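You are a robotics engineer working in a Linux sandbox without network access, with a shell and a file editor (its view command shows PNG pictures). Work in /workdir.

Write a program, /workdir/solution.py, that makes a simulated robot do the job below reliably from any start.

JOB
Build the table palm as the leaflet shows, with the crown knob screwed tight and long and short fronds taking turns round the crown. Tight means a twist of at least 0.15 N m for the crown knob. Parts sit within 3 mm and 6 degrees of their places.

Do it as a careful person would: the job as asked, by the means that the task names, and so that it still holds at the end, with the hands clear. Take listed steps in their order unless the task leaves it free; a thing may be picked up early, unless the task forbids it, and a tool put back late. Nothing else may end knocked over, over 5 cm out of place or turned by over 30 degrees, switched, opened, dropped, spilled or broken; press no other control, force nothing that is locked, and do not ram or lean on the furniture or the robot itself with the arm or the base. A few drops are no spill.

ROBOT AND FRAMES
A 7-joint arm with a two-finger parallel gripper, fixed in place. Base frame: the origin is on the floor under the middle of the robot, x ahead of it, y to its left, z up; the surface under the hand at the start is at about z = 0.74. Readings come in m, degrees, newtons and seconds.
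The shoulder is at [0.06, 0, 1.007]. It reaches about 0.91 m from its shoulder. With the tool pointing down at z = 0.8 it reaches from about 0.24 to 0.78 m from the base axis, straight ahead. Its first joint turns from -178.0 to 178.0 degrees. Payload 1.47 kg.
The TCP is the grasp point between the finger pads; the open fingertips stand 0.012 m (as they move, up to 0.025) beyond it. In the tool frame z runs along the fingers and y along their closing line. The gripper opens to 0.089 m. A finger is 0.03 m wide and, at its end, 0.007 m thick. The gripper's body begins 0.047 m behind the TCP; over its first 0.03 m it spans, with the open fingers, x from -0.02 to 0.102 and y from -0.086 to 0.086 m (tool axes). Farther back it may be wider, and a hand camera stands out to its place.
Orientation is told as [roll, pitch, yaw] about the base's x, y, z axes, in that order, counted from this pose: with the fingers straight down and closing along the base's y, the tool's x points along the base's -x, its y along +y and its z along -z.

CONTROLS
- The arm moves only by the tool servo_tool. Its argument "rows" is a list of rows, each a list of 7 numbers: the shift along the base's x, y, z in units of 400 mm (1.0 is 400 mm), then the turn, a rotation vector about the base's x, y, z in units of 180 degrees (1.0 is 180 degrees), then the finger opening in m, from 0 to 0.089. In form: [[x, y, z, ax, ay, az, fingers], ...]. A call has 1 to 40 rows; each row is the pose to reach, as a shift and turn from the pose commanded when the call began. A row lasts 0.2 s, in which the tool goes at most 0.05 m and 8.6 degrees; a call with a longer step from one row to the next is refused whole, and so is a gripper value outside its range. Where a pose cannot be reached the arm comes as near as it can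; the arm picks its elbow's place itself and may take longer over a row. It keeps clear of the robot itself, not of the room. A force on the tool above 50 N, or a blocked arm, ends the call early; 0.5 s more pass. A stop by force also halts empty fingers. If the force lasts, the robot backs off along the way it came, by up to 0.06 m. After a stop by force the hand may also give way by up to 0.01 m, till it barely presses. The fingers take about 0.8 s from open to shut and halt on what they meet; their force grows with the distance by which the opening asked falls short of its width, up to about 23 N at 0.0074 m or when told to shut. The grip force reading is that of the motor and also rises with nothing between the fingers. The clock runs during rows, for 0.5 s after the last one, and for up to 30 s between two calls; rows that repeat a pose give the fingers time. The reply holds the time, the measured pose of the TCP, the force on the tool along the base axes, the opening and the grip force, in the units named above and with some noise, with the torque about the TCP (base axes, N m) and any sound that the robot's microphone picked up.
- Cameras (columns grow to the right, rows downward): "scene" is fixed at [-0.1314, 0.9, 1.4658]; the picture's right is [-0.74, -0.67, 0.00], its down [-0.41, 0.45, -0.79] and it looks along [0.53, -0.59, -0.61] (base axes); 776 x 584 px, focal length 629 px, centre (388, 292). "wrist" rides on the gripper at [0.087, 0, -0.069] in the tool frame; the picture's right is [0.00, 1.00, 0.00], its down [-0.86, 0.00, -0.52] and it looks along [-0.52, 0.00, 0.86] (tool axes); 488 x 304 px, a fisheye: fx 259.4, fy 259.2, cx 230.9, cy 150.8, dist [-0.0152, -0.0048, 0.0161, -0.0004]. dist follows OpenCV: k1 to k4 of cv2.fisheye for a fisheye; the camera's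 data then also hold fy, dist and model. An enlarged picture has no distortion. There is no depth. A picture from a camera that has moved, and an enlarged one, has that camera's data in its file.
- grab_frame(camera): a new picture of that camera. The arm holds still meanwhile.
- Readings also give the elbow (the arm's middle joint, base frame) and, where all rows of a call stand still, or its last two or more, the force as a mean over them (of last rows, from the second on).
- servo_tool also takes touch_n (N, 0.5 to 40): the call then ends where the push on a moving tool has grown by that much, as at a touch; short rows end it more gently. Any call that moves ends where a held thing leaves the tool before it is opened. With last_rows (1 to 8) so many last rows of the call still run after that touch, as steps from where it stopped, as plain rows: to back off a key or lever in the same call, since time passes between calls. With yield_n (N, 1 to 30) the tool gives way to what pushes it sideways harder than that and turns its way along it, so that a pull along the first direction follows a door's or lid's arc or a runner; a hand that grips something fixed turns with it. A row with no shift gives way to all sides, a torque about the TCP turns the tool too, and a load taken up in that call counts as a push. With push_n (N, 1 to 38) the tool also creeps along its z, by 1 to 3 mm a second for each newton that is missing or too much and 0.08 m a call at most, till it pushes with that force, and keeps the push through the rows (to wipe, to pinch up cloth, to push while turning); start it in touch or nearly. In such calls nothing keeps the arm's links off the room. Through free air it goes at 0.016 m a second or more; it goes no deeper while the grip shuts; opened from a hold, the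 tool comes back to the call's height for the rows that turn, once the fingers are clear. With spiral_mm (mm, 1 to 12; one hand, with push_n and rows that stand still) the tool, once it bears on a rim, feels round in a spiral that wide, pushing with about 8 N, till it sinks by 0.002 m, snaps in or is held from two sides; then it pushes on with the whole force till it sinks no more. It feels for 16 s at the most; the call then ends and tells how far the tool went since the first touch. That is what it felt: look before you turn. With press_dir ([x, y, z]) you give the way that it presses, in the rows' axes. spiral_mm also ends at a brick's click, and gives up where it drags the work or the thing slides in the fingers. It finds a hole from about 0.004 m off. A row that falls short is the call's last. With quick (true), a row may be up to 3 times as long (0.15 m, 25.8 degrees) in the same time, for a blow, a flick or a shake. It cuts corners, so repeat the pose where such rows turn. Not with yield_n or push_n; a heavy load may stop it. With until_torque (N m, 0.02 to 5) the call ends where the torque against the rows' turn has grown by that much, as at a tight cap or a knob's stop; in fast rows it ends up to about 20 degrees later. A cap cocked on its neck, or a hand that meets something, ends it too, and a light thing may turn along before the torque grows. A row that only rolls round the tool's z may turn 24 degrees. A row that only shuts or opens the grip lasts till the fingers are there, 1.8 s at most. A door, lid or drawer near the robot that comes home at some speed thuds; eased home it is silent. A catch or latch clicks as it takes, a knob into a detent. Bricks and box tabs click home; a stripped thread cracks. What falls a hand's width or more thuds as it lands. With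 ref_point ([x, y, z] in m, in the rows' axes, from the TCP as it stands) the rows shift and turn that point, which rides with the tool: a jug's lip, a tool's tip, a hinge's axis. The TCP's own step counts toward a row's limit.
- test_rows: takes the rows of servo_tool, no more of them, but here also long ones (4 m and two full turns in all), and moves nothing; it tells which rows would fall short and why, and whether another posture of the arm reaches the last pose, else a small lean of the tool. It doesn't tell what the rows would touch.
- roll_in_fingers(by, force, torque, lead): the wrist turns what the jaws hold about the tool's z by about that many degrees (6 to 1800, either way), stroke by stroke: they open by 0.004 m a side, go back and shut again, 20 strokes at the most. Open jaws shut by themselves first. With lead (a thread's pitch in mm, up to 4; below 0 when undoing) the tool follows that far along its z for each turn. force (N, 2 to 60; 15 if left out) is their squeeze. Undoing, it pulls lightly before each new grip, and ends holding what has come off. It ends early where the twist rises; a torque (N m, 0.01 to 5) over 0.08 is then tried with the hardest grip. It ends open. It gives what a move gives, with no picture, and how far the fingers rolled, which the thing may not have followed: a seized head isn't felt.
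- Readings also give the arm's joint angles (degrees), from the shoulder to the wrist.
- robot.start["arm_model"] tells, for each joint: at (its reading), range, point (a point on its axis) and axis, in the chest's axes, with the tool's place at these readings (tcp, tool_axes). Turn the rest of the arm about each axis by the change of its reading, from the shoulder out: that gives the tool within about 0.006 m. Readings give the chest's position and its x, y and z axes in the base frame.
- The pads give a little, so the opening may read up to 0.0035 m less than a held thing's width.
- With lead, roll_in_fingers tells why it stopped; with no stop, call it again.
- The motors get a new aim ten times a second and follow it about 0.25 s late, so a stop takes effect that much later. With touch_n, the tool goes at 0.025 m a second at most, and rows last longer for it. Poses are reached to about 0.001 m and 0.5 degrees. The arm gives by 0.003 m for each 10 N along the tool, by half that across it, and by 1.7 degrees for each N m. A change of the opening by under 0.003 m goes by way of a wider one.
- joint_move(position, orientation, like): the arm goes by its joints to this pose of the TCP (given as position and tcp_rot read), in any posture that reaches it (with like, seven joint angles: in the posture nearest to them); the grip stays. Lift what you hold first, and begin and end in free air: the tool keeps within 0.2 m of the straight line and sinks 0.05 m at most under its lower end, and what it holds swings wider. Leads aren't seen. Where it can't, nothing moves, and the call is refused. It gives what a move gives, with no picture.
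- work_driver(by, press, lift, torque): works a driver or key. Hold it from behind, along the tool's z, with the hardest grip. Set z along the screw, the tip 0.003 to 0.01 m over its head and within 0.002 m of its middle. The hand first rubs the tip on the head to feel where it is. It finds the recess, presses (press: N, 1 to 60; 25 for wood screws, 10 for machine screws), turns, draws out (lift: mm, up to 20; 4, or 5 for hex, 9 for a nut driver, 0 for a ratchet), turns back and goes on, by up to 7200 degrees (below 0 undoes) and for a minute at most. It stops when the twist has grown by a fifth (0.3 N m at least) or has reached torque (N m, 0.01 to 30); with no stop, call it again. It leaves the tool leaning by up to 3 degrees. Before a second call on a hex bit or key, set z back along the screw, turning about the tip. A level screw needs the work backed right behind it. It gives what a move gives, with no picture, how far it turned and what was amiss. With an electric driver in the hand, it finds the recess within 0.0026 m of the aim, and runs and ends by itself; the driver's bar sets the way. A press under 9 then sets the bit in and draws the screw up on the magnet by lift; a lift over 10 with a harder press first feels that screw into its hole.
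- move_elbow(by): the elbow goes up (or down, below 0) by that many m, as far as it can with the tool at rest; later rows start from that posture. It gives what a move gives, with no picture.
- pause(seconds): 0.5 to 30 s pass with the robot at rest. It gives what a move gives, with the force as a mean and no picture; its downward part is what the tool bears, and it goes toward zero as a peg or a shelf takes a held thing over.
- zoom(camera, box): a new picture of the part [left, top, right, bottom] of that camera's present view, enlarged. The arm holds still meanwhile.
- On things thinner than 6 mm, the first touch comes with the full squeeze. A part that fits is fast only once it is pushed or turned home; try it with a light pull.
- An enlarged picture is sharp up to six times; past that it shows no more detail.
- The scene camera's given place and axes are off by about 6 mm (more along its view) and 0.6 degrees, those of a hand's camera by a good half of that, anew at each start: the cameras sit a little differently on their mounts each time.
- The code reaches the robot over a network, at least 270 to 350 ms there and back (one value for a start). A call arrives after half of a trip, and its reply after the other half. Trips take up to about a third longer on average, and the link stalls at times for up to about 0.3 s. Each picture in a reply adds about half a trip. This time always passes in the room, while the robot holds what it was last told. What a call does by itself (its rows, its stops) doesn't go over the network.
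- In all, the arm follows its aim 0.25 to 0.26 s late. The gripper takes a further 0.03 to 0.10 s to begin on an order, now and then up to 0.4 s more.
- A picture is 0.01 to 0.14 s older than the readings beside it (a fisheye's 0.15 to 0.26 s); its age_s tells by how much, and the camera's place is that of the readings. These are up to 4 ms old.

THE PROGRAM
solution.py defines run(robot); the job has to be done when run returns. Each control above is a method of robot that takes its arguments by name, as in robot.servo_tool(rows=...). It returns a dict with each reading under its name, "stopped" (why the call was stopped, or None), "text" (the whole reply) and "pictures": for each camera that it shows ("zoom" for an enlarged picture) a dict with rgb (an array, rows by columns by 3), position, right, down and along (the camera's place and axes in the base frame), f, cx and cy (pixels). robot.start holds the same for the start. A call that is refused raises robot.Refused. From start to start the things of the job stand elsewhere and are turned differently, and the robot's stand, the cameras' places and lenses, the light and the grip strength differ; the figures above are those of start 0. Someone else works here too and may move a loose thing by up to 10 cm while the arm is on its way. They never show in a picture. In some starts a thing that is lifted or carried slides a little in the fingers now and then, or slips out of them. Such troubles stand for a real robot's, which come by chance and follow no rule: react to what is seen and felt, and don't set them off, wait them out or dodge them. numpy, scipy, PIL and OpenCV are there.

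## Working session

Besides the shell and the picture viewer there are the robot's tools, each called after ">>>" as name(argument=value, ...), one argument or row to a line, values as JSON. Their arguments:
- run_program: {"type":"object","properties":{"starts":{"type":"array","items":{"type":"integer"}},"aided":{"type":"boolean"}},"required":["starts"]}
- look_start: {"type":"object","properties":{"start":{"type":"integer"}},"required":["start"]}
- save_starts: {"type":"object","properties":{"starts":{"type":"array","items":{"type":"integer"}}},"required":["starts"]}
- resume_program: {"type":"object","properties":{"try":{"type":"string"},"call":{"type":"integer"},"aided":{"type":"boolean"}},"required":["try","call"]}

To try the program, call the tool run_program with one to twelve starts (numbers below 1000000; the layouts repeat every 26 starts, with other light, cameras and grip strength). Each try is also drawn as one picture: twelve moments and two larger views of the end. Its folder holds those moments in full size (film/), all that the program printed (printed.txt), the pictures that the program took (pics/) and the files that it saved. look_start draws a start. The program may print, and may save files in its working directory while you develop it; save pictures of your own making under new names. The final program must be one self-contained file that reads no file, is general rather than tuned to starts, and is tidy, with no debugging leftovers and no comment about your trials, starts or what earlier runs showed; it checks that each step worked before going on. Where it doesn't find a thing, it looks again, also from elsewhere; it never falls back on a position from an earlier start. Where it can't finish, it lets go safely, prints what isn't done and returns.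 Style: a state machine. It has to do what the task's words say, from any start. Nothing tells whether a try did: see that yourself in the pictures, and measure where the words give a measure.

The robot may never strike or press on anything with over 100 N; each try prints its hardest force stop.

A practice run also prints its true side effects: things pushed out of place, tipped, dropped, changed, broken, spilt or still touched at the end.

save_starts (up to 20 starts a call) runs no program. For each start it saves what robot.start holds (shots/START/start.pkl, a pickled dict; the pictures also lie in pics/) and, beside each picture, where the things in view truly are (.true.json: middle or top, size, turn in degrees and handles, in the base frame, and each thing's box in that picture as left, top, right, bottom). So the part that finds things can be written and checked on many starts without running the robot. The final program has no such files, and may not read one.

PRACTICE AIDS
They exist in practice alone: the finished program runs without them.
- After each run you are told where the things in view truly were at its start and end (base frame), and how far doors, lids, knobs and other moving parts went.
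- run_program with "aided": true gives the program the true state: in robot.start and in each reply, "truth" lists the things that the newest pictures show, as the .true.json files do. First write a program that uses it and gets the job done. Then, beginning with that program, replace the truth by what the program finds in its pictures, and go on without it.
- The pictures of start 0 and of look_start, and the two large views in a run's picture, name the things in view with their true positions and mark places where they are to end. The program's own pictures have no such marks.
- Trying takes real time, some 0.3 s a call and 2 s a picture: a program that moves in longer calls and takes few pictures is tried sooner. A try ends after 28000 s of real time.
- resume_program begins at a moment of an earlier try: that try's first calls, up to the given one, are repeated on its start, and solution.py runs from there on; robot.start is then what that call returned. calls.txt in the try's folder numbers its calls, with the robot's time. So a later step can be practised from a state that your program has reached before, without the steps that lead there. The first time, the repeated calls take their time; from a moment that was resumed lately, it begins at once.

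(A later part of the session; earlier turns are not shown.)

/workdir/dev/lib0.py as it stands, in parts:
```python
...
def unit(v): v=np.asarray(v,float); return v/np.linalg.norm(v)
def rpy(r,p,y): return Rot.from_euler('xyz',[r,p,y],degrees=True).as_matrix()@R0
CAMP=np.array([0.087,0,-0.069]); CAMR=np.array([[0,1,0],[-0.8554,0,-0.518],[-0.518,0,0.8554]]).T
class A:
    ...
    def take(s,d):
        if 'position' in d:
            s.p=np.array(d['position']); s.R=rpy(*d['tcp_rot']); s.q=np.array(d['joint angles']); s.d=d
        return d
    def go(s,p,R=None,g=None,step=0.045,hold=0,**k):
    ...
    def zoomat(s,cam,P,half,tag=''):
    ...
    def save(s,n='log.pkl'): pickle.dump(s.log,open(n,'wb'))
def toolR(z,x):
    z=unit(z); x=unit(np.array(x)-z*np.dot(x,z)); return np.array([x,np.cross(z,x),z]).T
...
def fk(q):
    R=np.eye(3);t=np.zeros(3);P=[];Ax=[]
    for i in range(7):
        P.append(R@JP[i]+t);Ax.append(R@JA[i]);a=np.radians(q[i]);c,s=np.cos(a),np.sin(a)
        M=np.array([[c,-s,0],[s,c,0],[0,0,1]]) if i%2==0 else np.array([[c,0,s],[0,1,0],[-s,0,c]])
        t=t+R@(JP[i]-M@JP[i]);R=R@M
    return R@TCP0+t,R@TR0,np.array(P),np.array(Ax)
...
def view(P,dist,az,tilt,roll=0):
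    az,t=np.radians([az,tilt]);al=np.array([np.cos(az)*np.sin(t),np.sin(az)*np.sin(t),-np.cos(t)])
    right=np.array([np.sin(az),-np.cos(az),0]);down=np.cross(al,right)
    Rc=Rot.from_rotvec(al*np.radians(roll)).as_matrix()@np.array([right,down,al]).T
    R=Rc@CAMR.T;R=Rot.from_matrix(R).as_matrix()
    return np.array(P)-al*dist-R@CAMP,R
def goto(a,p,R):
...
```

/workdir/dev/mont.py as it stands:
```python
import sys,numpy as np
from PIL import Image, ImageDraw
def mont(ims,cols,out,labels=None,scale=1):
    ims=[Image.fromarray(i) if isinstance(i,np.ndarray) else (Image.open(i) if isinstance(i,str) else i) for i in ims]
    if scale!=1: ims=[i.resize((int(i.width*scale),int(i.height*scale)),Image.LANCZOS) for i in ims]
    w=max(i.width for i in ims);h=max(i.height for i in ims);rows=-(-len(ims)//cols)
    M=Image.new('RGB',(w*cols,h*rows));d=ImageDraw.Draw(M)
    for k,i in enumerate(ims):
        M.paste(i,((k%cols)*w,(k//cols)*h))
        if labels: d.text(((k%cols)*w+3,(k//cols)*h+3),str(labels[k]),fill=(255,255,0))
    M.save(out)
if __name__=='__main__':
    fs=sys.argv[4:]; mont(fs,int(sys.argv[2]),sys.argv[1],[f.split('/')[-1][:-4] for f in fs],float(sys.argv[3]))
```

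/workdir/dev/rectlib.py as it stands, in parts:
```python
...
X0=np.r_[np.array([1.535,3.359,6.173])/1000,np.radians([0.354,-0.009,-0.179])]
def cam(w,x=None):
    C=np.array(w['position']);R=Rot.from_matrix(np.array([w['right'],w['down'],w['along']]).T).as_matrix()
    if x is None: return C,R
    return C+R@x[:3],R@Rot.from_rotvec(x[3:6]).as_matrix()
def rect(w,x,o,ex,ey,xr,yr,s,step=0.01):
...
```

View /tmp/a.png

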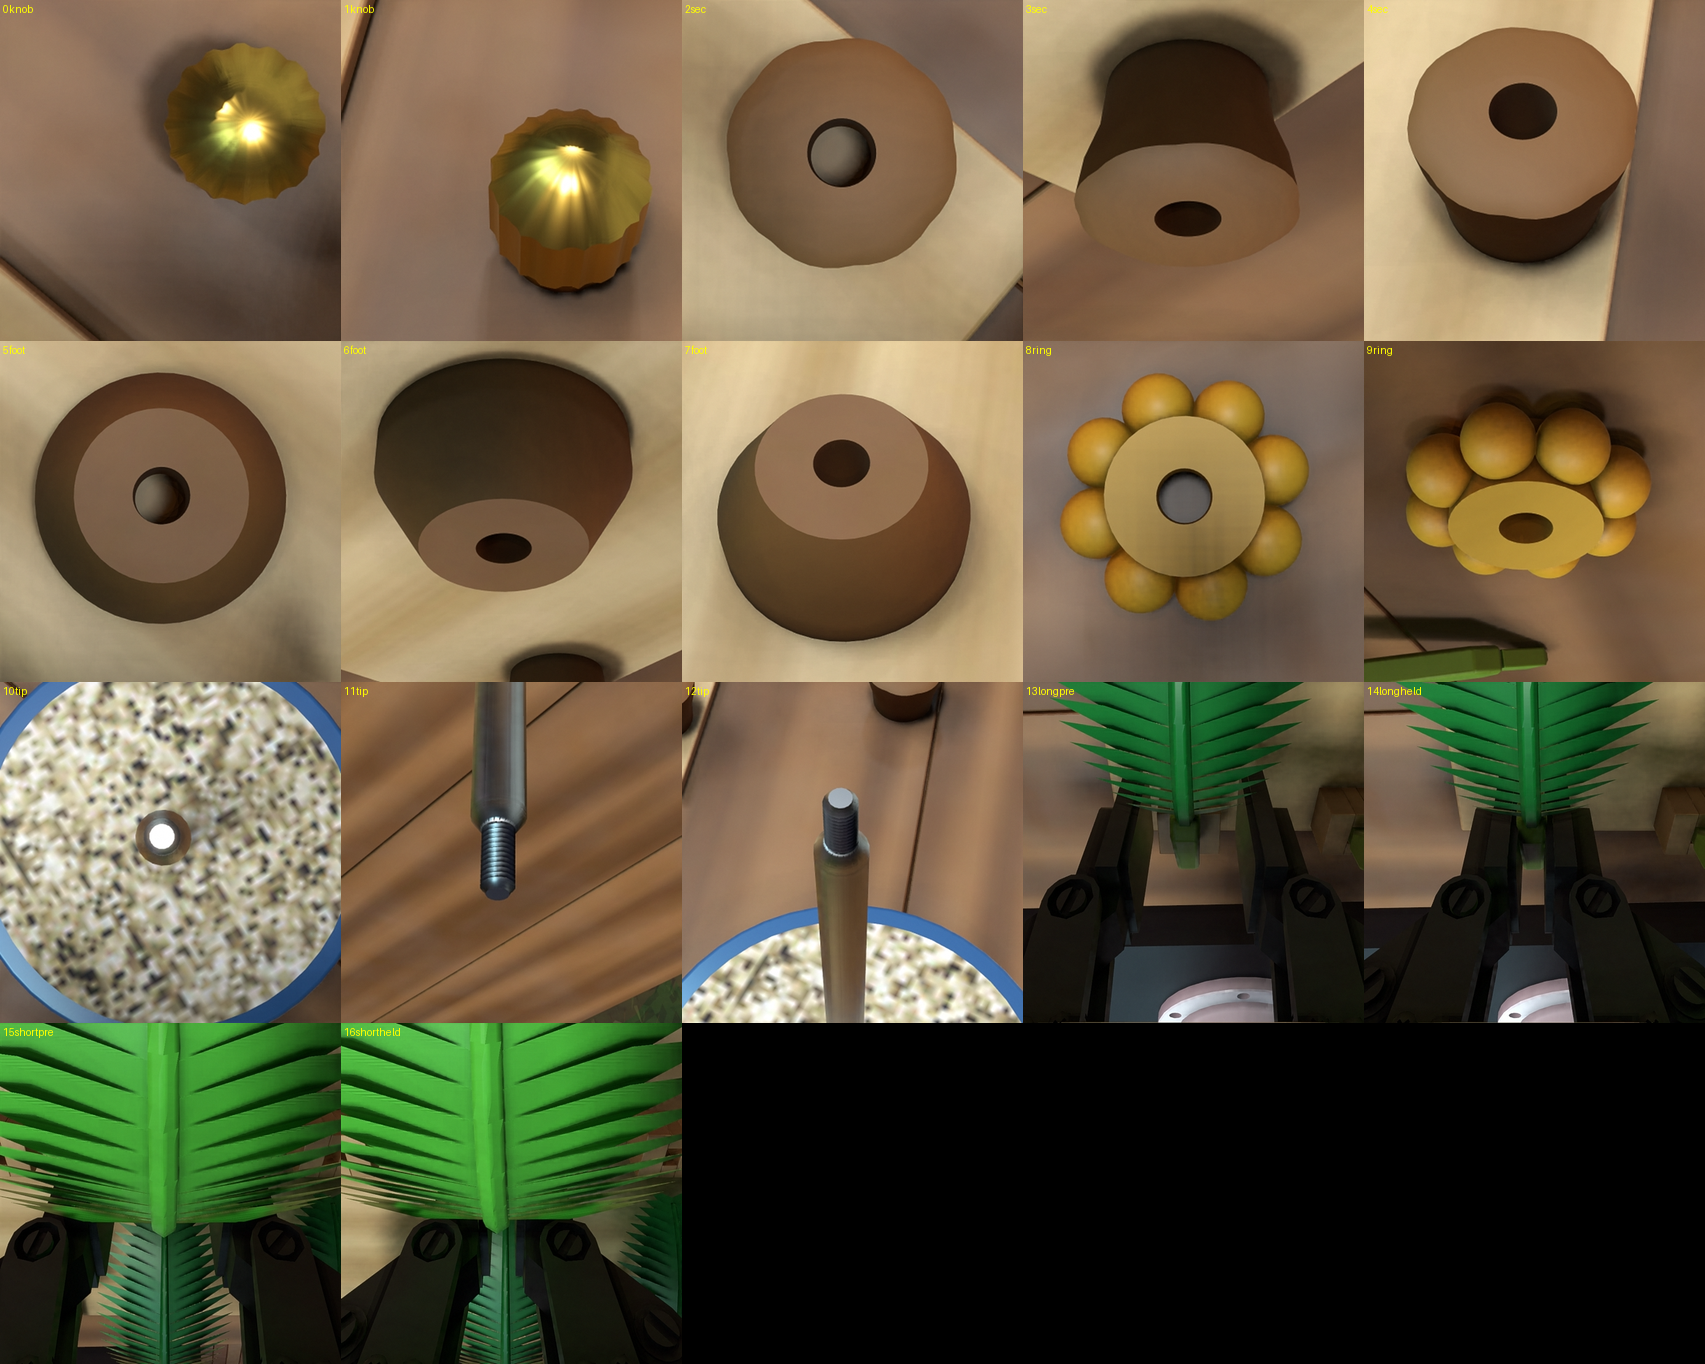

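View /tmp/b.png

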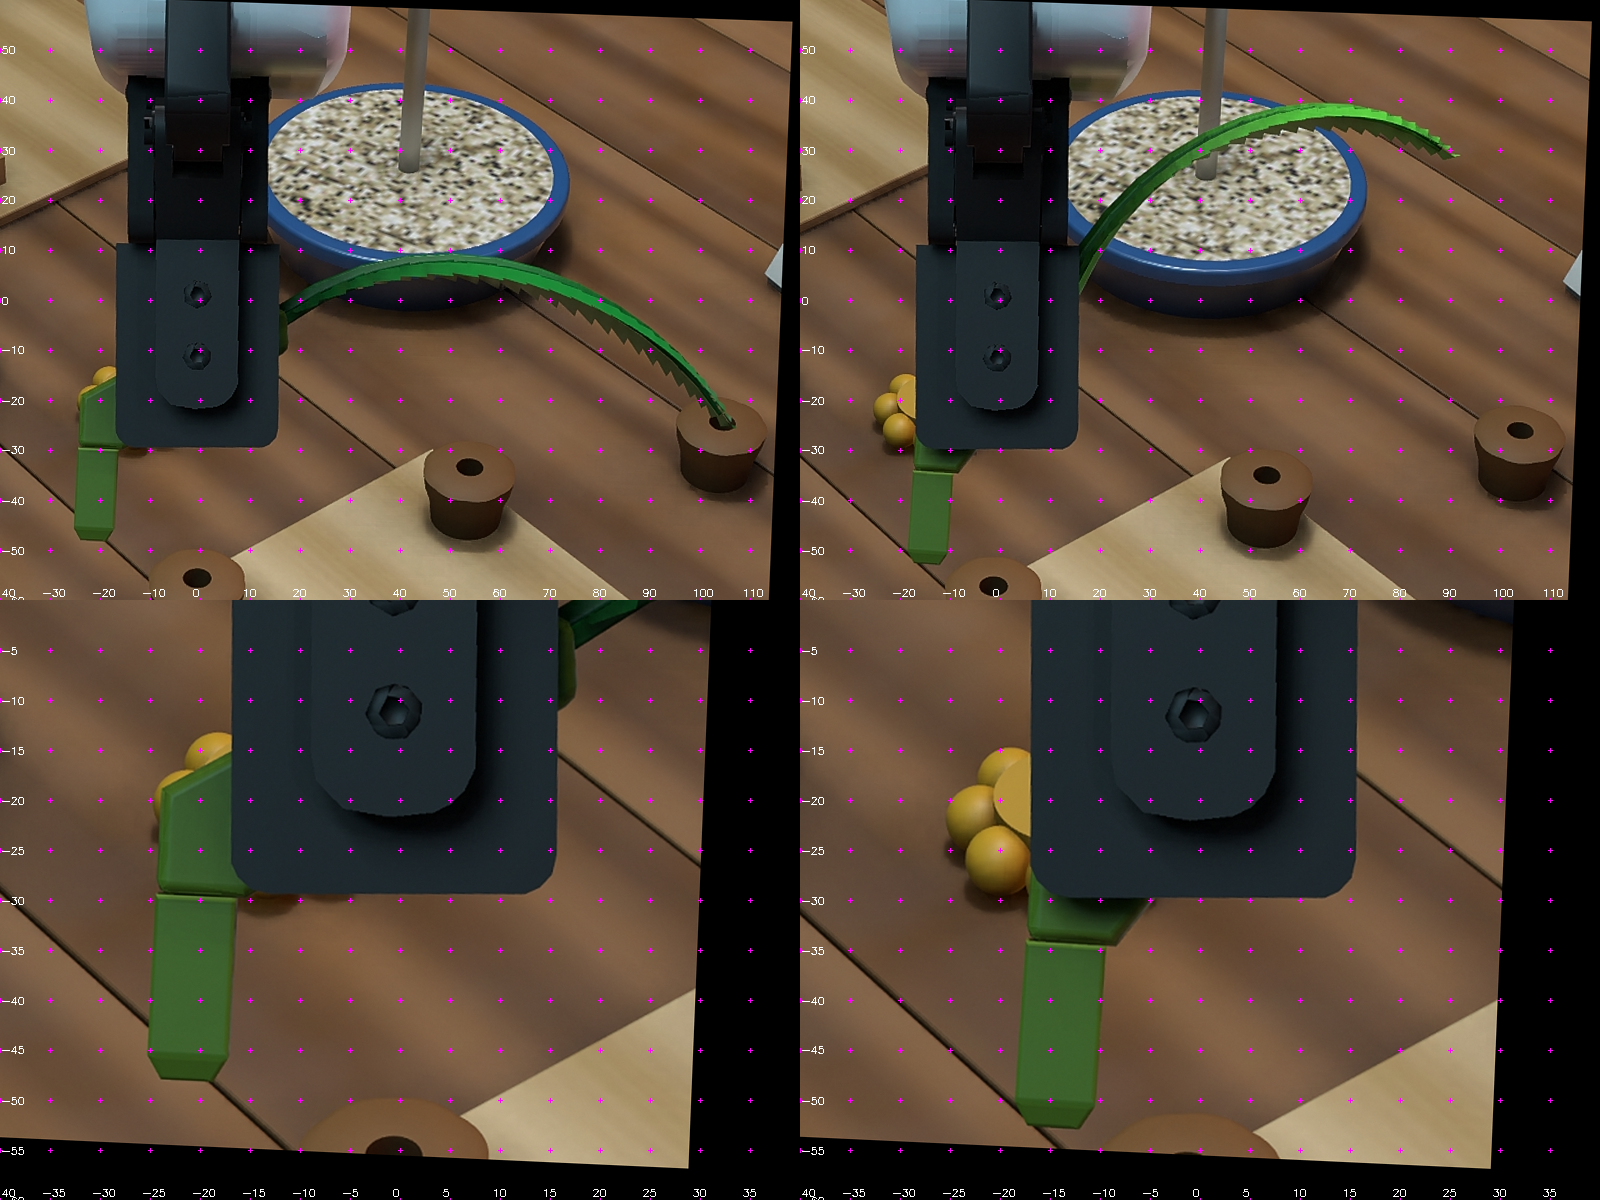

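```bash
cd /workdir; python3 - <<'E'
import sys;sys.path.insert(0,'dev')
from rectlib import *
L=pickle.load(open('runs/005_start0/log.pkl','rb'))
def ray(k,u,v,sc=0.7,off=(0,0)):
    w=L[k]['pic'];C,R=cam(w,X0);u=(u-off[0])/sc;v=(v-off[1])/sc
    return C,unit(R@[(u-w['cx'])/w['f'],(v-w['cy'])/w['f'],1])
def tri(rs):
    A_=sum(np.eye(3)-np.outer(d,d) for C,d in rs);b=sum((np.eye(3)-np.outer(d,d))@C for C,d in rs);X=np.linalg.solve(A_,b)
    return X,[round(np.linalg.norm(np.cross(X-C,d))*1000,2) for C,d in rs]
tip=tri([ray(10,162,836.5,off=(0,682)),ray(12,840.5,798.5,off=(682,682))]);print('tip',tip)
kn=tri([ray(0,245,123),ray(1,570,178,off=(341,0))]);print('knob',kn)
se=tri([ray(2,842,153,off=(682,0)),ray(3,1188,218.5,off=(1023,0)),ray(4,1523,111.5,off=(1364,0))]);print('sec',se)
fo=tri([ray(5,161.5,495.5,off=(0,341)),ray(6,503.5,548.5,off=(341,341)),ray(7,841.5,463.5,off=(682,341))]);print('foot',fo)
ri=tri([ray(8,1184.5,496.5,off=(1023,341)),ray(9,1526,528,off=(1364,341))]);print('ring',ri)
ims=[]
for k,P in ((0,kn),(2,se),(5,fo),(8,ri)):
    ims.append(rect(L[k]['pic'],X0,P[0],[1,0,0],[0,1,0],(-0.03,0.03),(-0.03,0.03),0.00014,0.005))
for k,P in ((1,kn),(3,se),(6,fo),(11,tip)):
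    C,R=cam(L[k]['pic'],X0);h=unit(np.cross([0,0,1],C-P[0]))
    ims.append(rect(L[k]['pic'],X0,P[0],h,[0,0,1],(-0.03,0.03),(-0.045,0.015),0.00014,0.005))
mont(ims,4,'/tmp/a.png')
E
```

```text
tip (array([0.5671, 0.174 , 0.962 ]), [np.float64(0.22), np.float64(0.22)])
knob (array([0.5111, 0.521 , 0.7634]), [np.float64(0.29), np.float64(0.29)])
sec (array([0.446 , 0.3468, 0.7746]), [np.float64(0.38), np.float64(0.28), np.float64(0.1)])
foot (array([0.361 , 0.4224, 0.7735]), [np.float64(0.57), np.float64(0.43), np.float64(0.32)])
ring (array([0.3826, 0.2056, 0.7554]), [np.float64(0.32), np.float64(0.32)])
```

View /tmp/a.png

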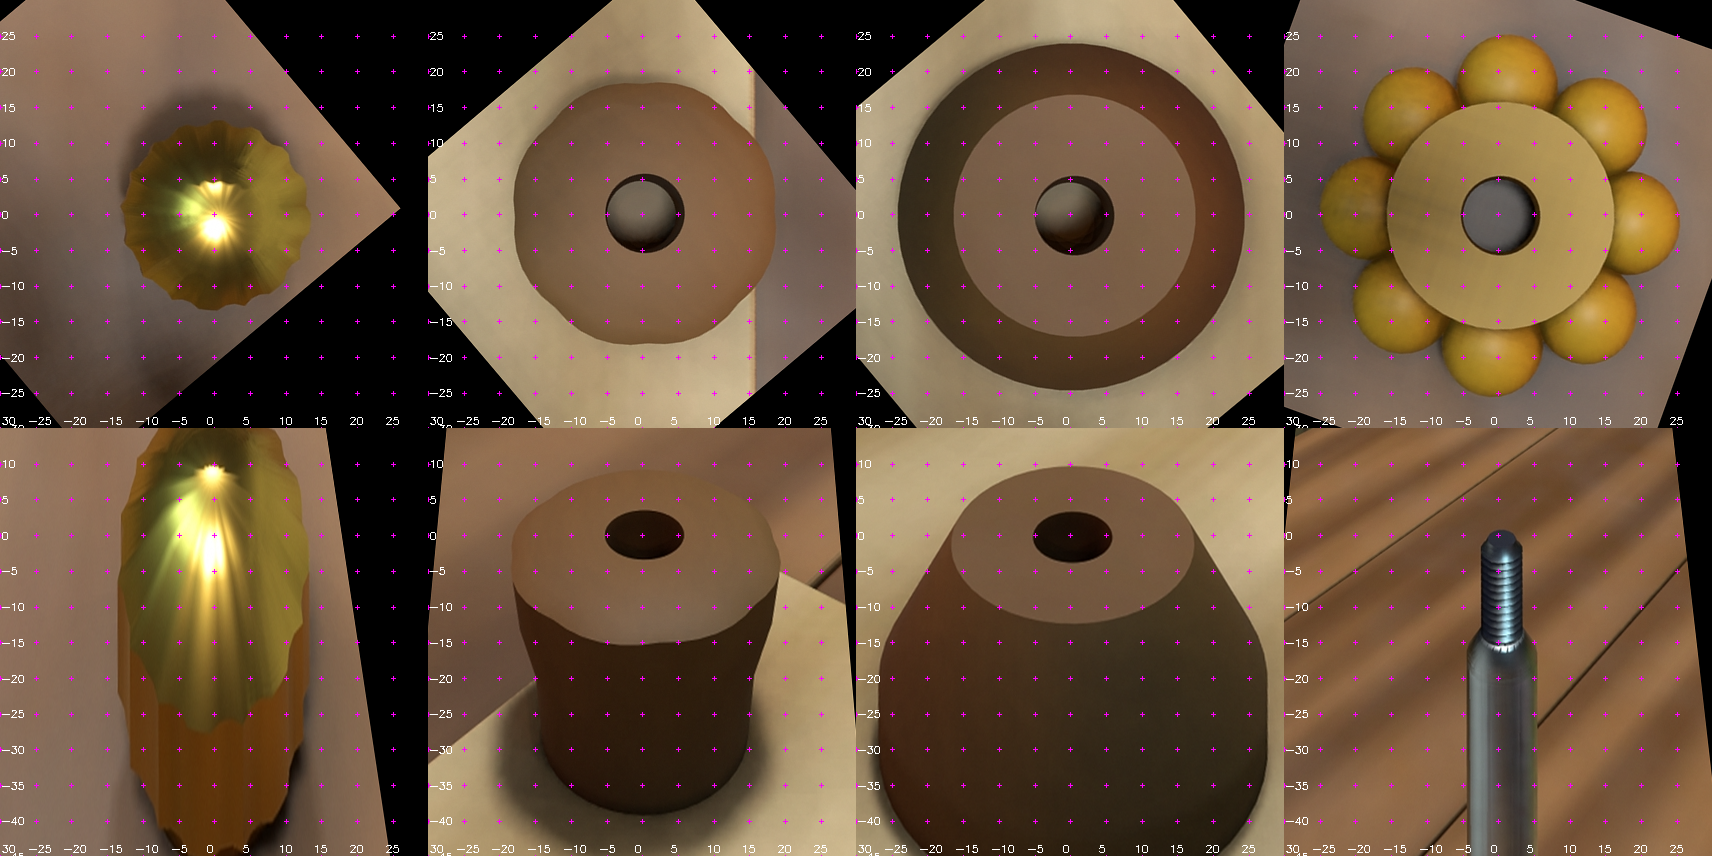

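```bash
cd /workdir; cat > dev/kin2.py <<'E'
import pickle,sys,numpy as np
sys.path.insert(0,'dev')
from lib0 import *
np.set_printoptions(precision=3,suppress=True,linewidth=200)
L=pickle.load(open('runs/004_start0/log.pkl','rb'))+[e for e in pickle.load(open('runs/005_start0/log.pkl','rb')) if e['cam']=='wrist']
D=[];Rs=[];Ps=[];Js=[]
for e in L:
    w=e['pic'];C=np.array(w['position']);R=Rot.from_matrix(np.array([w['right'],w['down'],w['along']]).T@CAMR.T).as_matrix()
    D.append(np.r_[(C-e['p']-R@CAMP)*1000,Rot.from_matrix(R@e['R'].T).as_rotvec(degrees=True)]);Rs.append(R);Ps.append(e['p'])
    pp,RR,P,Ax=fk(e['q']);Js.append(np.vstack([np.cross(Ax,pp-P).T*1000*np.pi/180,Ax.T]))
D=np.array(D);print(D.mean(0),D.std(0))
for nm,sl in (('pos',slice(0,3)),('rot',slice(3,6))):
  for mn,f in (('base',lambda i:np.eye(3)),('tool',lambda i:Rs[i]),('both',lambda i:np.c_[np.eye(3),Rs[i]]),('lin',lambda i:np.c_[np.eye(3),np.kron(np.eye(3),Ps[i]-[.4,.1,.9])]),('J',lambda i:Js[i][sl]),('J+',lambda i:np.c_[Js[i][sl],np.eye(3),Rs[i]])):
    A_=np.vstack([f(i) for i in range(len(L))]);b=D[:,sl].ravel();x=np.linalg.lstsq(A_,b,rcond=None)[0]
    print(nm,mn,(b-A_@x).reshape(-1,3).std(0),x)
print(np.c_[Ps,D][21:])
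E
python3 dev/kin2.py
```

```text
[ 0.066 -0.848  0.006 -0.021 -0.085 -0.032] [0.214 0.334 0.188 0.063 0.042 0.036]
pos base [0.214 0.334 0.188] [ 0.066 -0.848  0.006]
pos tool [0.236 0.261 0.198] [-0.244  0.242 -0.105]
pos both [0.178 0.214 0.187] [ 0.141 -0.842  0.023 -0.26   0.009 -0.135]
pos lin [0.205 0.282 0.147] [ 0.074 -0.745  0.047 -0.179  0.24   0.892 -1.63  -0.748  1.249 -1.11   0.564  1.652]
pos J [0.355 0.279 0.173] [-0.097 -0.067  0.     0.083 -0.017 -0.078 -0.   ]
pos J+ [0.174 0.21  0.177] [ 0.032 -0.012 -0.05   0.01   0.017 -0.012  0.     0.116 -0.771  0.021 -0.242 -0.036 -0.107]
rot base [0.063 0.042 0.036] [-0.021 -0.085 -0.032]
rot tool [0.038 0.034 0.037] [-0.02   0.078  0.027]
rot both [0.037 0.031 0.035] [-0.026 -0.069 -0.017 -0.005  0.061  0.015]
rot lin [0.055 0.04  0.034] [-0.038 -0.088 -0.029  0.23   0.146 -0.252  0.059  0.033  0.105 -0.063 -0.026 -0.07 ]
rot J [0.061 0.046 0.036] [-0.124 -0.024  0.046 -0.066 -0.067  0.03  -0.007]
rot J+ [0.037 0.03  0.033] [-0.027  0.027  0.02  -0.04  -0.021 -0.004 -2.828 -0.024 -0.052 -0.027 -0.007  0.061  2.84 ]
[[ 0.469  0.504  0.83  -0.107 -0.714  0.455  0.054 -0.13  -0.028]
 [ 0.509  0.459  0.804  0.147 -1.499 -0.184 -0.006 -0.063 -0.059]
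 [ 0.414  0.324  0.838  0.236 -0.512  0.007 -0.038 -0.104 -0.028]
 [ 0.407  0.39   0.845  0.101 -1.079  0.181  0.029 -0.028 -0.002]
 [ 0.458  0.275  0.807  0.299 -1.152 -0.058  0.063 -0.05  -0.022]
 [ 0.328  0.401  0.835  0.265 -1.333  0.113  0.025 -0.107  0.02 ]
 [ 0.324  0.465  0.847 -0.006 -1.036  0.377  0.035 -0.052 -0.081]
 [ 0.376  0.354  0.807  0.103 -1.299 -0.132  0.039 -0.031 -0.016]
 [ 0.348  0.22   0.822  0.064 -0.377 -0.156 -0.039 -0.093 -0.024]
 [ 0.399  0.259  0.835  0.21  -1.031  0.172  0.059 -0.138 -0.069]
 [ 0.538  0.151  1.005  0.001 -1.07   0.239  0.008 -0.152 -0.01 ]
 [ 0.551  0.197  1.014  0.217 -0.934  0.208  0.083 -0.01  -0.065]
 [ 0.578  0.115  0.978  0.223 -1.178 -0.167  0.052 -0.081 -0.092]
 [ 0.302  0.025  0.792 -0.153 -0.88   0.016 -0.059 -0.188  0.017]
 [ 0.302  0.025  0.792 -0.092 -0.942  0.072 -0.007 -0.153 -0.032]
 [ 0.431 -0.108  0.797 -0.745 -0.705 -0.368 -0.044 -0.175 -0.09 ]
 [ 0.43  -0.108  0.797 -0.427 -0.78  -0.193  0.005 -0.094  0.017]]
```

```bash
cd /workdir; cat >> dev/lib0.py <<'E'
def fine(a,p,R,n=3,log=None):
    for i in range(n):
        d=a.go(p,R,hold=1)
        e=np.linalg.norm(a.p-p)*1000;r=np.degrees(Rot.from_matrix(R@a.R.T).magnitude())
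        if log is not None: log.append((round(e,2),round(r,2)))
        if e<0.3 and r<0.25: break
    return d
def brief(d):
    keep=[l for l in d['text'].split('\n') if not l.startswith(('chest','elbow','joint'))]
    return '; '.join(keep)+(' STOP:'+str(d['stopped']) if d['stopped'] else '')
E
cat dev/lib0.py > solution.py; cat >> solution.py <<'E'
def run(robot):
    a=A(robot);F=open('out.txt','w')
    def P(*x): print(*x,file=F,flush=True)
    c=robot.start['pictures']['scene']
    rod=np.array([0.567,0.1748]);
    a.go([a.p[0],a.p[1],1.05])
    Rp=rpy(0,0,180+20)
    top=0.778
    for nm,xy,z0,h,w,tipz in (('foot',(0.361,0.423),0.748,0.026,0.054,0.003),('s',(0.446,0.3474),0.748,0.0265,0.037,0.012),('s',(0.557,0.385),0.74,0.0265,0.037,0.012),('s',(0.318,0.33),0.748,0.0265,0.037,0.012),('s',(0.243,0.602),0.74,0.0265,0.037,0.012),('ring',(0.3825,0.2064),0.74,0.016,0.052,0.002),('crown',(0.275,0.434),0.746,0.022,0.058,0.006),('knob',(0.511,0.5218),0.74,0.028,0.026,0.009)):
        R=rpy(0,0,180+30);tl=np.eye(3)
        if nm=='ring': R=rpy(0,0,180+19.5)
        if nm=='crown':
            tl=Rot.from_euler('y',-14,degrees=True).as_matrix();R=tl@rpy(0,0,180)
        ext=0.023 if w<0.045 else 0.0215
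        ctr=np.array([*xy,z0+h/2]);up=tl[:,2];p=ctr+up*(-h/2+tipz+ext)
        a.g=min(0.089,w+0.016);goto(a,p+up*0.06,R);lg=[];fine(a,p+up*0.025,R,log=lg)
        if nm=='crown': a.zoomat('wrist',ctr,0.04,'crownpre')
        d=a.go(p,R,hold=1);d=a.go(a.p,g=0,hold=2);P(nm,lg,brief(d))
        a.zoomat('wrist',a.p+a.R@[0,0,0.02],0.04,nm)
        a.go([a.p[0],a.p[1],1.05],hold=1)
        if nm=='knob':
            S=np.array([0.2,0.58,1.15]);v=unit(S-c['position']);z=unit(np.array([0,0,-1.])-v*np.dot([0,0,-1],v))
            goto(a,S,toolR(z,v));a.zoomat('scene',a.p+a.R@[0,0,0.02],0.04,'knobside')
            a.go(S,toolR(unit(z-0.8*v),v),hold=1);a.zoomat('scene',a.p+a.R@[0,0,0.02],0.04,'knobside')
            a.go([0.45,0.3,1.1],Rp)
        off=tipz+ext
        hp=np.array([*rod,0.962+0.004+off]);a.go(hp+[0,0,0.03],Rp);lg=[];d=fine(a,hp,Rp,log=lg);P(lg,brief(d))
        a.zoomat('wrist',a.p+a.R@[0,0,0.02],0.04,nm+'hov')
        if nm=='knob':
            d=a.go([*rod,0.94+off],step=0.004,touch_n=3);P(brief(d))
            for i in range(3):
                d=a.take(robot.roll_in_fingers(by=900,force=20,torque=0.25,lead=1));P(brief(d))
                a.zoomat('scene',[*rod,0.955],0.06,'screw')
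            a.g=0.05
        else:
            d=a.go([*rod,max(0.962-0.043,top+off-0.002)],step=0.01,touch_n=6);P(brief(d))
            d=a.go(a.p,g=w+0.012,hold=3);P(brief(d));top+=h
        a.go([a.p[0],a.p[1],1.05])
        if nm in('ring','crown','knob'): a.zoomat('scene',[*rod,0.88],0.15,'stack')
    for az,tilt in ((20,0),(20,25),(-70,25)):
        goto(a,*view([*rod,0.945],0.17,az,tilt));a.zoomat('wrist',[*rod,0.945],0.035,'crowntop')
    a.go([a.p[0],a.p[1],1.1])
    a.save()
E
```

```text
(no output)
```

>>> run_program(
  starts=[0],
  aided=true,
)

```text
start 0: the program ran to its end; ended at 388 s after 155 calls; force stops 0; side effects: none; picture: runs/006_start0/film.png
truly, at the start (base frame, m): weighted palm pot middle [0.567, 0.175, 0.851], turned 162.0 degrees; trunk foot middle [0.361, 0.423, 0.761], turned 94.0 degrees; trunk section middle [0.446, 0.347, 0.761], turned -179.0 degrees; trunk section middle [0.557, 0.385, 0.753], turned 161.0 degrees; trunk section middle [0.318, 0.33, 0.761], turned -145.0 degrees; trunk section middle [0.243, 0.602, 0.753], turned -34.0 degrees; coconut ring middle [0.382, 0.206, 0.748], turned -93.0 degrees; slotted crown middle [0.275, 0.434, 0.757], turned 73.0 degrees; long frond middle [0.344, 0.025, 0.775], turned -2.0 degrees; short frond middle [0.292, 0.142, 0.75], turned -153.0 degrees; long frond middle [0.339, -0.105, 0.775], turned -2.0 degrees; short frond middle [0.329, -0.039, 0.794], turned -2.0 degrees; long frond middle [0.503, -0.313, 0.768], turned 157.0 degrees; short frond middle [0.412, -0.31, 0.752], turned -167.0 degrees; long frond middle [0.336, -0.17, 0.775], turned -2.0 degrees; short frond middle [0.466, -0.11, 0.794], turned -2.0 degrees
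truly, at the end (base frame, m): weighted palm pot middle [0.567, 0.175, 0.851], turned 162.0 degrees; trunk foot middle [0.566, 0.175, 0.791], turned 89.0 degrees; trunk section middle [0.566, 0.175, 0.817], turned 175.0 degrees; trunk section middle [0.566, 0.175, 0.844], turned 159.0 degrees; trunk section middle [0.566, 0.175, 0.871], turned -164.0 degrees; trunk section middle [0.566, 0.174, 0.898], turned -45.0 degrees; coconut ring middle [0.567, 0.175, 0.92], turned -94.0 degrees; slotted crown middle [0.566, 0.175, 0.939], turned 92.0 degrees; long frond middle [0.344, 0.025, 0.775], turned -2.0 degrees; short frond middle [0.292, 0.142, 0.75], turned -153.0 degrees; long frond middle [0.339, -0.105, 0.775], turned -2.0 degrees; short frond middle [0.329, -0.039, 0.794], turned -2.0 degrees; long frond middle [0.503, -0.313, 0.768], turned 157.0 degrees; short frond middle [0.412, -0.31, 0.752], turned -167.0 degrees; long frond middle [0.336, -0.17, 0.775], turned -2.0 degrees; short frond middle [0.466, -0.11, 0.794], turned -2.0 degrees
refused it found no way there; nothing moved
```

```bash
cd /workdir; sed -e 's/wrist_force: \[[^]]*\]; //; s/moment: \[[^]]*\]; //; s/np.float64//g; s/tcp_rot: \[[^]]*\]; //' runs/006_start0/out.txt | cut -c1-420; python3 - <<'E'
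import sys;sys.path.insert(0,'dev')
from rectlib import *
L=pickle.load(open('runs/006_start0/log.pkl','rb'))
print([(i,e['tag']) for i,e in enumerate(L)])
K=[i for i,e in enumerate(L) if i not in (4,5,6,7,8,9)]
mont([cv2.resize(L[i]['pic']['rgb'],None,fx=340/L[i]['pic']['rgb'].shape[1],fy=340/L[i]['pic']['rgb'].shape[1],interpolation=cv2.INTER_AREA) for i in K],6,'/tmp/a.png',[str(i)+L[i]['tag'] for i in K])
E
```

```text
foot [((1.46), (0.22)), ((0.64), (0.32)), ((0.92), (0.57))] time: 14.1; position: [0.3609, 0.4227, 0.7731]; mean force: [0.02, -0.2, 0.18]; opening: 0.0533; grasp_force: 23.0
[((2.14), (0.33)), ((2.6), (0.33)), ((1.05), (0.33))] time: 24.6; position: [0.566, 0.1751, 0.9906]; opening: 0.0533; grasp_force: 22.8
time: 28.8; position: [0.5661, 0.1742, 0.9198]; opening: 0.0533; grasp_force: 22.6
time: 30.6; position: [0.5661, 0.1742, 0.9197]; mean force: [-0.08, 0.14, -0.09]; opening: 0.0662; grasp_force: 0.1; heard: thud
s [((2.39), (0.32)), ((1.27), (0.32)), ((1.42), (0.22))] time: 41.4; position: [0.4439, 0.3468, 0.7823]; mean force: [-0.18, -0.06, 0.12]; opening: 0.0358; grasp_force: 23.3
[((1.1), (0.32)), ((0.52), (0.32)), ((0.9), (0.32))] time: 49.8; position: [0.567, 0.1739, 1.001]; opening: 0.0358; grasp_force: 22.9
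time: 54.4; position: [0.5656, 0.1745, 0.9181]; opening: 0.0355; grasp_force: 22.9
time: 56.2; position: [0.5661, 0.1754, 0.9182]; mean force: [-0.2, -0.46, 0.2]; opening: 0.0495; grasp_force: 0.0
s [((2.42), (0.1)), ((0.91), (0.0)), ((0.94), (0.0))] time: 66.9; position: [0.5577, 0.3849, 0.775]; mean force: [0.0, -0.15, -0.07]; opening: 0.0363; grasp_force: 23.1
[((2.64), (0.14)), ((0.95), (0.22)), ((1.22), (0.37))] time: 75.3; position: [0.5678, 0.1755, 1.0016]; opening: 0.0363; grasp_force: 22.9
time: 79.9; position: [0.5677, 0.1742, 0.9179]; opening: 0.0363; grasp_force: 22.9
time: 81.9; position: [0.5676, 0.1732, 0.9185]; mean force: [-0.11, 0.32, -0.13]; opening: 0.0491; grasp_force: 0.1
s [((2.4), (0.3)), ((1.64), (0.37)), ((1.01), (0.24))] time: 93.2; position: [0.3167, 0.3286, 0.783]; mean force: [-0.14, 0.17, 0.17]; opening: 0.0357; grasp_force: 23.1
[((1.66), (0.37)), ((0.73), (0.37)), ((0.3), (0.37))] time: 101.7; position: [0.5669, 0.175, 1.0012]; opening: 0.0357; grasp_force: 22.9
time: 105.0; position: [0.5673, 0.1744, 0.963]; opening: 0.035; grasp_force: 22.8; stopped in row 6: the force on the tool changed by as much as was asked; the commanded pose now lies on the row's line, as far along as the tool got STOP:stopped in row 6: the force on the tool changed by as much as was asked; the commanded pose now lies on the row's line, as far along as the tool got
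time: 106.9; position: [0.5678, 0.1737, 0.9629]; mean force: [-0.29, 0.08, 0.05]; opening: 0.0488; grasp_force: 0.1
s [((3.06), (0.17)), ((1.41), (0.1)), ((0.73), (0.37))] time: 118.9; position: [0.2439, 0.6011, 0.7758]; mean force: [-0.04, -0.05, 0.05]; opening: 0.0359; grasp_force: 22.9
[((5.15), (0.22)), ((0.83), (0.3)), ((0.82), (0.28))] time: 128.9; position: [0.5668, 0.1748, 1.0018]; opening: 0.0359; grasp_force: 22.7
time: 133.4; position: [0.5663, 0.174, 0.9208]; opening: 0.0359; grasp_force: 23.2
time: 135.2; position: [0.5654, 0.1734, 0.9208]; mean force: [0.45, 0.42, 0.24]; opening: 0.0487; grasp_force: 0.0
ring [((1.69), (0.3)), ((0.63), (0.46)), ((0.3), (0.22))] time: 146.0; position: [0.3841, 0.2076, 0.764]; mean force: [-0.11, 0.15, -0.01]; opening: 0.0482; grasp_force: 22.9
[((2.14), (0.37)), ((1.41), (0.52)), ((0.46), (0.14))] time: 154.3; position: [0.5671, 0.1746, 0.9899]; opening: 0.0482; grasp_force: 22.2
time: 156.7; position: [0.5662, 0.1761, 0.9727]; opening: 0.0482; grasp_force: 22.5; stopped in row 3: the force on the tool changed by as much as was asked; the commanded pose now lies on the row's line, as far along as the tool got STOP:stopped in row 3: the force on the tool changed by as much as was asked; the commanded pose now lies on the row's line, as far along as the tool got
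time: 158.7; position: [0.5647, 0.1761, 0.9727]; mean force: [0.06, -0.07, -0.08]; opening: 0.0633; grasp_force: 0.1
crown [((0.93), (0.16)), ((1.32), (0.42)), ((0.81), (0.1))] time: 172.4; position: [0.2718, 0.4337, 0.7733]; mean force: [0.21, 0.26, 0.28]; opening: 0.0578; grasp_force: 23.1
[((1.82), (0.3)), ((0.94), (0.3)), ((1.32), (0.44))] time: 181.9; position: [0.5662, 0.1745, 0.9925]; opening: 0.0578; grasp_force: 22.7
time: 185.1; position: [0.5667, 0.1751, 0.9553]; opening: 0.0578; grasp_force: 22.9; stopped in row 5: the force on the tool changed by as much as was asked; the commanded pose now lies on the row's line, as far along as the tool got STOP:stopped in row 5: the force on the tool changed by as much as was asked; the commanded pose now lies on the row's line, as far along as the tool got
time: 186.8; position: [0.5653, 0.1758, 0.955]; mean force: [0.6, -0.11, -0.13]; opening: 0.0703; grasp_force: 0.0
knob [((1.14), (0.2)), ((0.68), (0.3)), ((1.73), (0.22))] time: 198.9; position: [0.5107, 0.522, 0.7732]; mean force: [-0.12, -0.12, -0.04]; opening: 0.0254; grasp_force: 22.8
[((1.51), (0.45)), ((1.28), (0.22)), ((1.45), (0.3))] time: 212.5; position: [0.5661, 0.1757, 0.9987]; opening: 0.0254; grasp_force: 22.6
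time: 214.6; position: [0.567, 0.1747, 0.989]; opening: 0.0254; grasp_force: 22.7; stopped in row 4: the force on the tool changed by as much as was asked; the commanded pose now lies on the row's line, as far along as the tool got STOP:stopped in row 4: the force on the tool changed by as much as was asked; the commanded pose now lies on the row's line, as far along as the tool got
time: 274.3; position: [0.5671, 0.1744, 0.9863]; mean force: [-0.03, -0.07, -0.02]; opening: 0.0385; grasp_force: 0.2; fingers rolled: 900.0; strokes: 7
time: 335.0; position: [0.5667, 0.1742, 0.9837]; mean force: [0.22, 0.06, -0.1]; opening: 0.0385; grasp_force: 0.1; fingers rolled: 900.0; strokes: 7
time: 371.4; position: [0.5665, 0.1746, 0.9824]; mean force: [-0.02, -0.11, -0.01]; opening: 0.0385; grasp_force: 0.0; fingers rolled: 375.0; strokes: 5; stopped: the twist at the wrist rose to the torque asked for STOP:the twist at the wrist rose to the torque asked for
[(0, 'foot'), (1, 'foothov'), (2, 's'), (3, 'shov'), (4, 's'), (5, 'shov'), (6, 's'), (7, 'shov'), (8, 's'), (9, 'shov'), (10, 'ring'), (11, 'ringhov'), (12, 'stack'), (13, 'crownpre'), (14, 'crown'), (15, 'crownhov'), (16, 'stack'), (17, 'knob'), (18, 'knobside'), (19, 'knobside'), (20, 'knobhov'), (21, 'screw'), (22, 'screw'), (23, 'screw'), (24, 'stack'), (25, 'crowntop'), (26, 'crowntop'), (27, 'crowntop')]
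```

View /tmp/a.png

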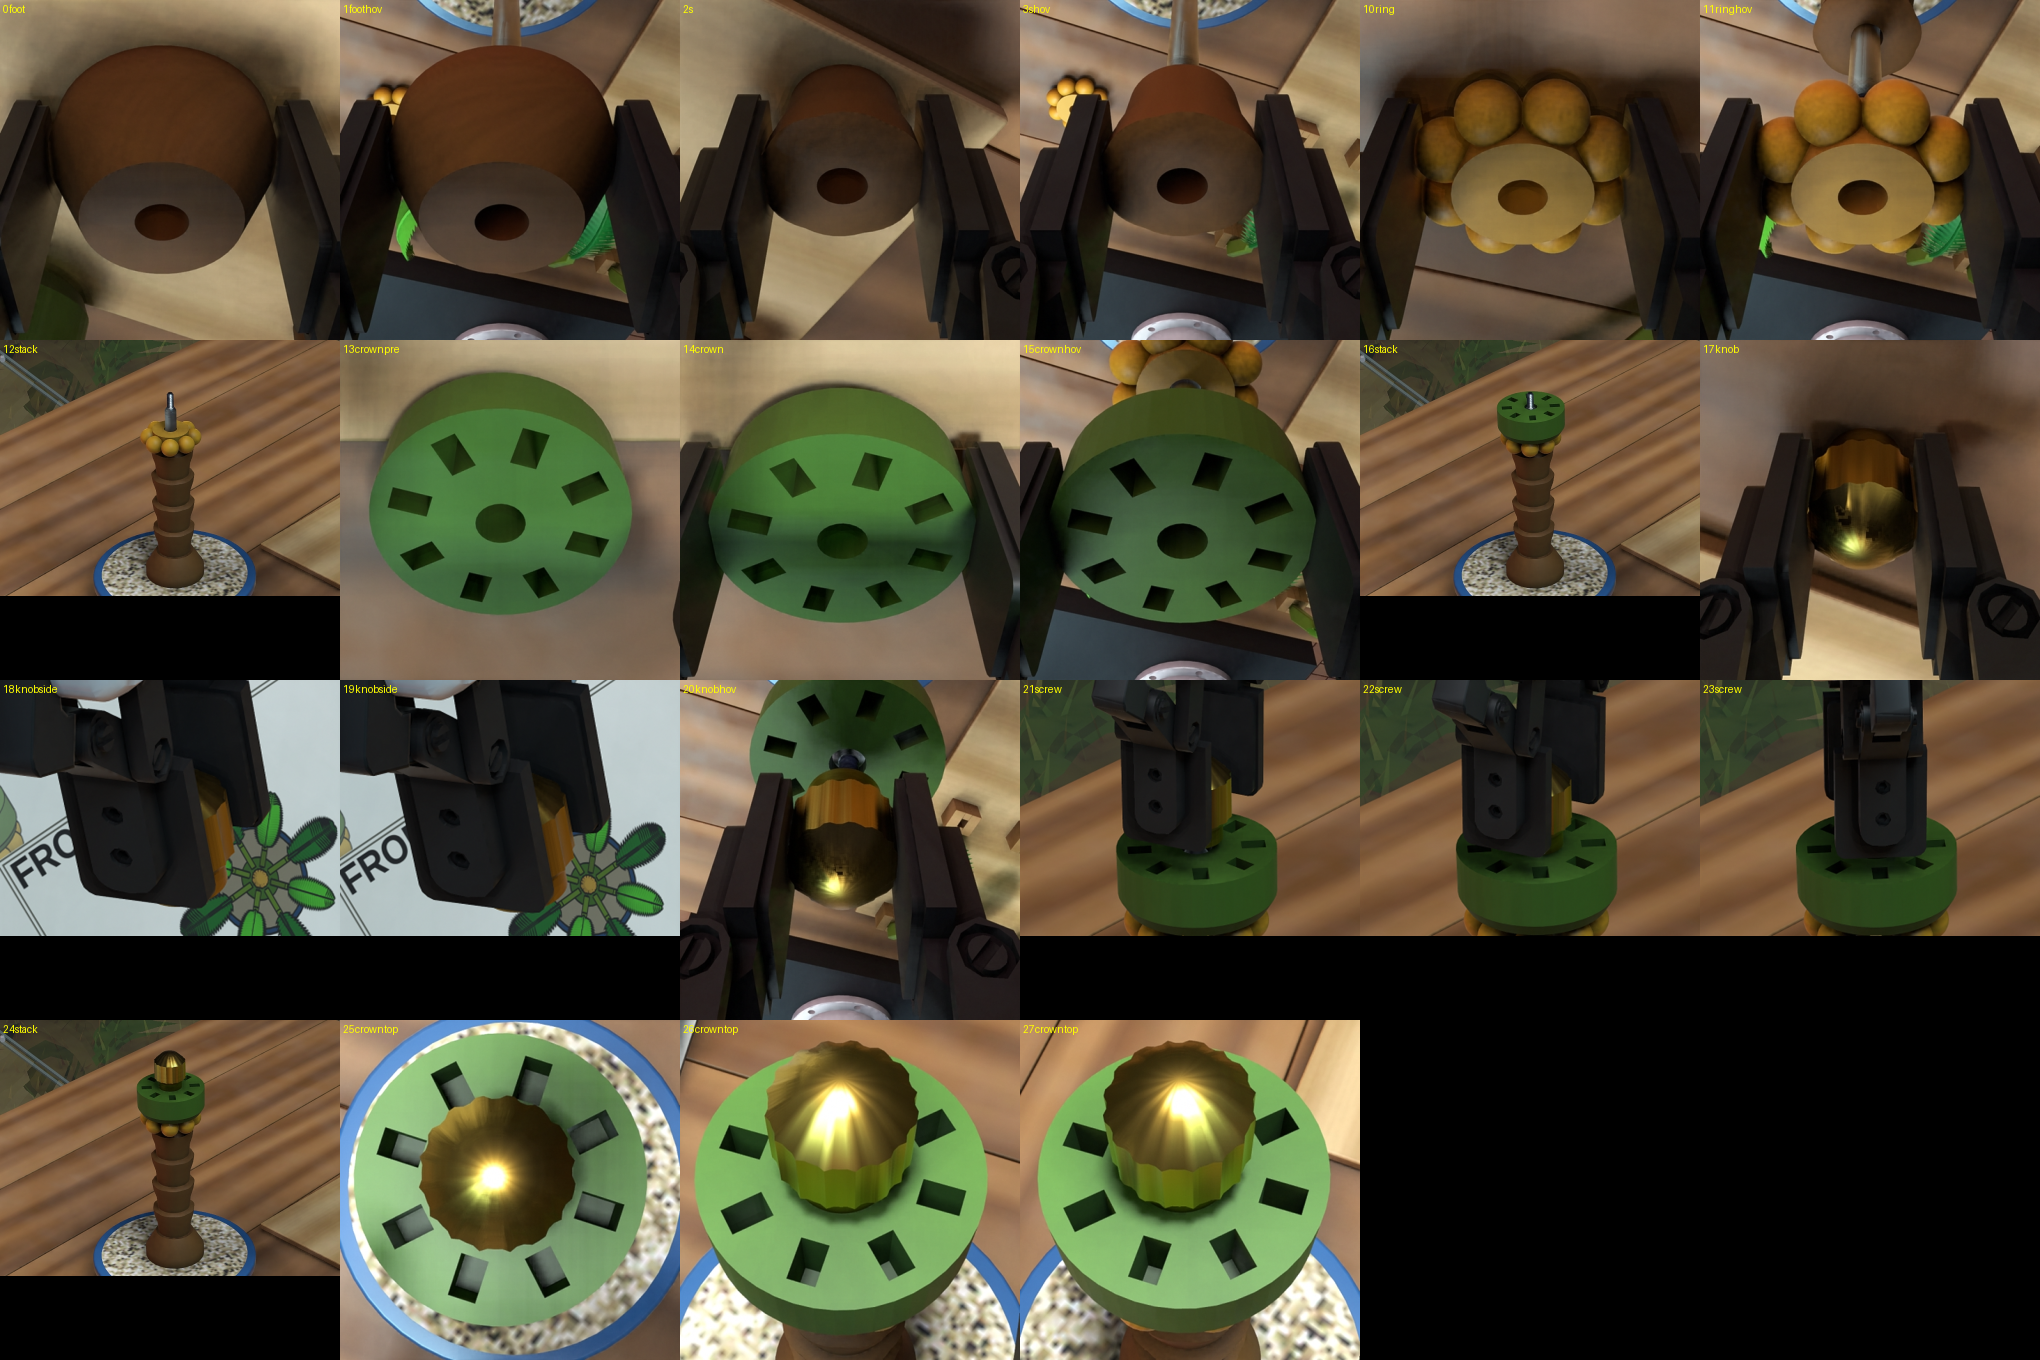

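```bash
cd /workdir; cat dev/lib0.py > solution.py; cat >> solution.py <<'E'
def run(robot):
    a=A(robot);F=open('out.txt','w')
    def P(*x): print(*x,file=F,flush=True)
    np.set_printoptions(precision=2,suppress=True)
    cmd=a.p.copy();Rc=a.R.copy()
    def mv(dp,n=1,hold=0,rv=(0,0,0),**k):
        nonlocal cmd,Rc
        dp=np.array(dp,float)/1000;rv=np.array(rv,float)
        rows=[list(dp*(i+1)/n/0.4)+list(rv*(i+1)/n/180)+[0.089] for i in range(n)];rows+=[rows[-1]]*hold
        d=a.take(robot.servo_tool(rows=rows,**k));cmd=cmd+dp;Rc=Rot.from_rotvec(rv,degrees=True).as_matrix()@Rc
        P('mv',dp*1000,rv,n,hold,'t',d['time'],'err',(a.p-cmd)*1000,Rot.from_matrix(a.R@Rc.T).as_rotvec(degrees=True),a.q)
    def ps(s):
        d=a.take(robot.pause(seconds=s));P('   pause',s,'t',d['time'],'err',(a.p-cmd)*1000,Rot.from_matrix(a.R@Rc.T).as_rotvec(degrees=True))
    ps(0.5)
    mv([50,-100,0],3);ps(0.5);ps(0.5);ps(2)
    mv([0,0,0]);mv([0,0,0]);
    for i in range(4): mv([0.5,0,0]);
    ps(1)
    for i in range(4): mv([0,0.5,0],hold=2);
    ps(1)
    for i in range(4): mv([0,-0.2,0]);
    for i in range(3): mv([2,0,0]);ps(0.5)
    for i in range(5): mv([0,0,-5],2,2);
    for i in range(3): mv([0,0,10],5,0);ps(0.5)
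    for i in range(3): mv([0,0,-10],5,0,touch_n=5);ps(0.5)
    for i in range(3): mv([0,0,0],1,1,rv=(0.3,0,0))
    for i in range(2): mv([0,100,0],3,3);mv([0,-100,0],3,3)
E
```

```text
(no output)
```

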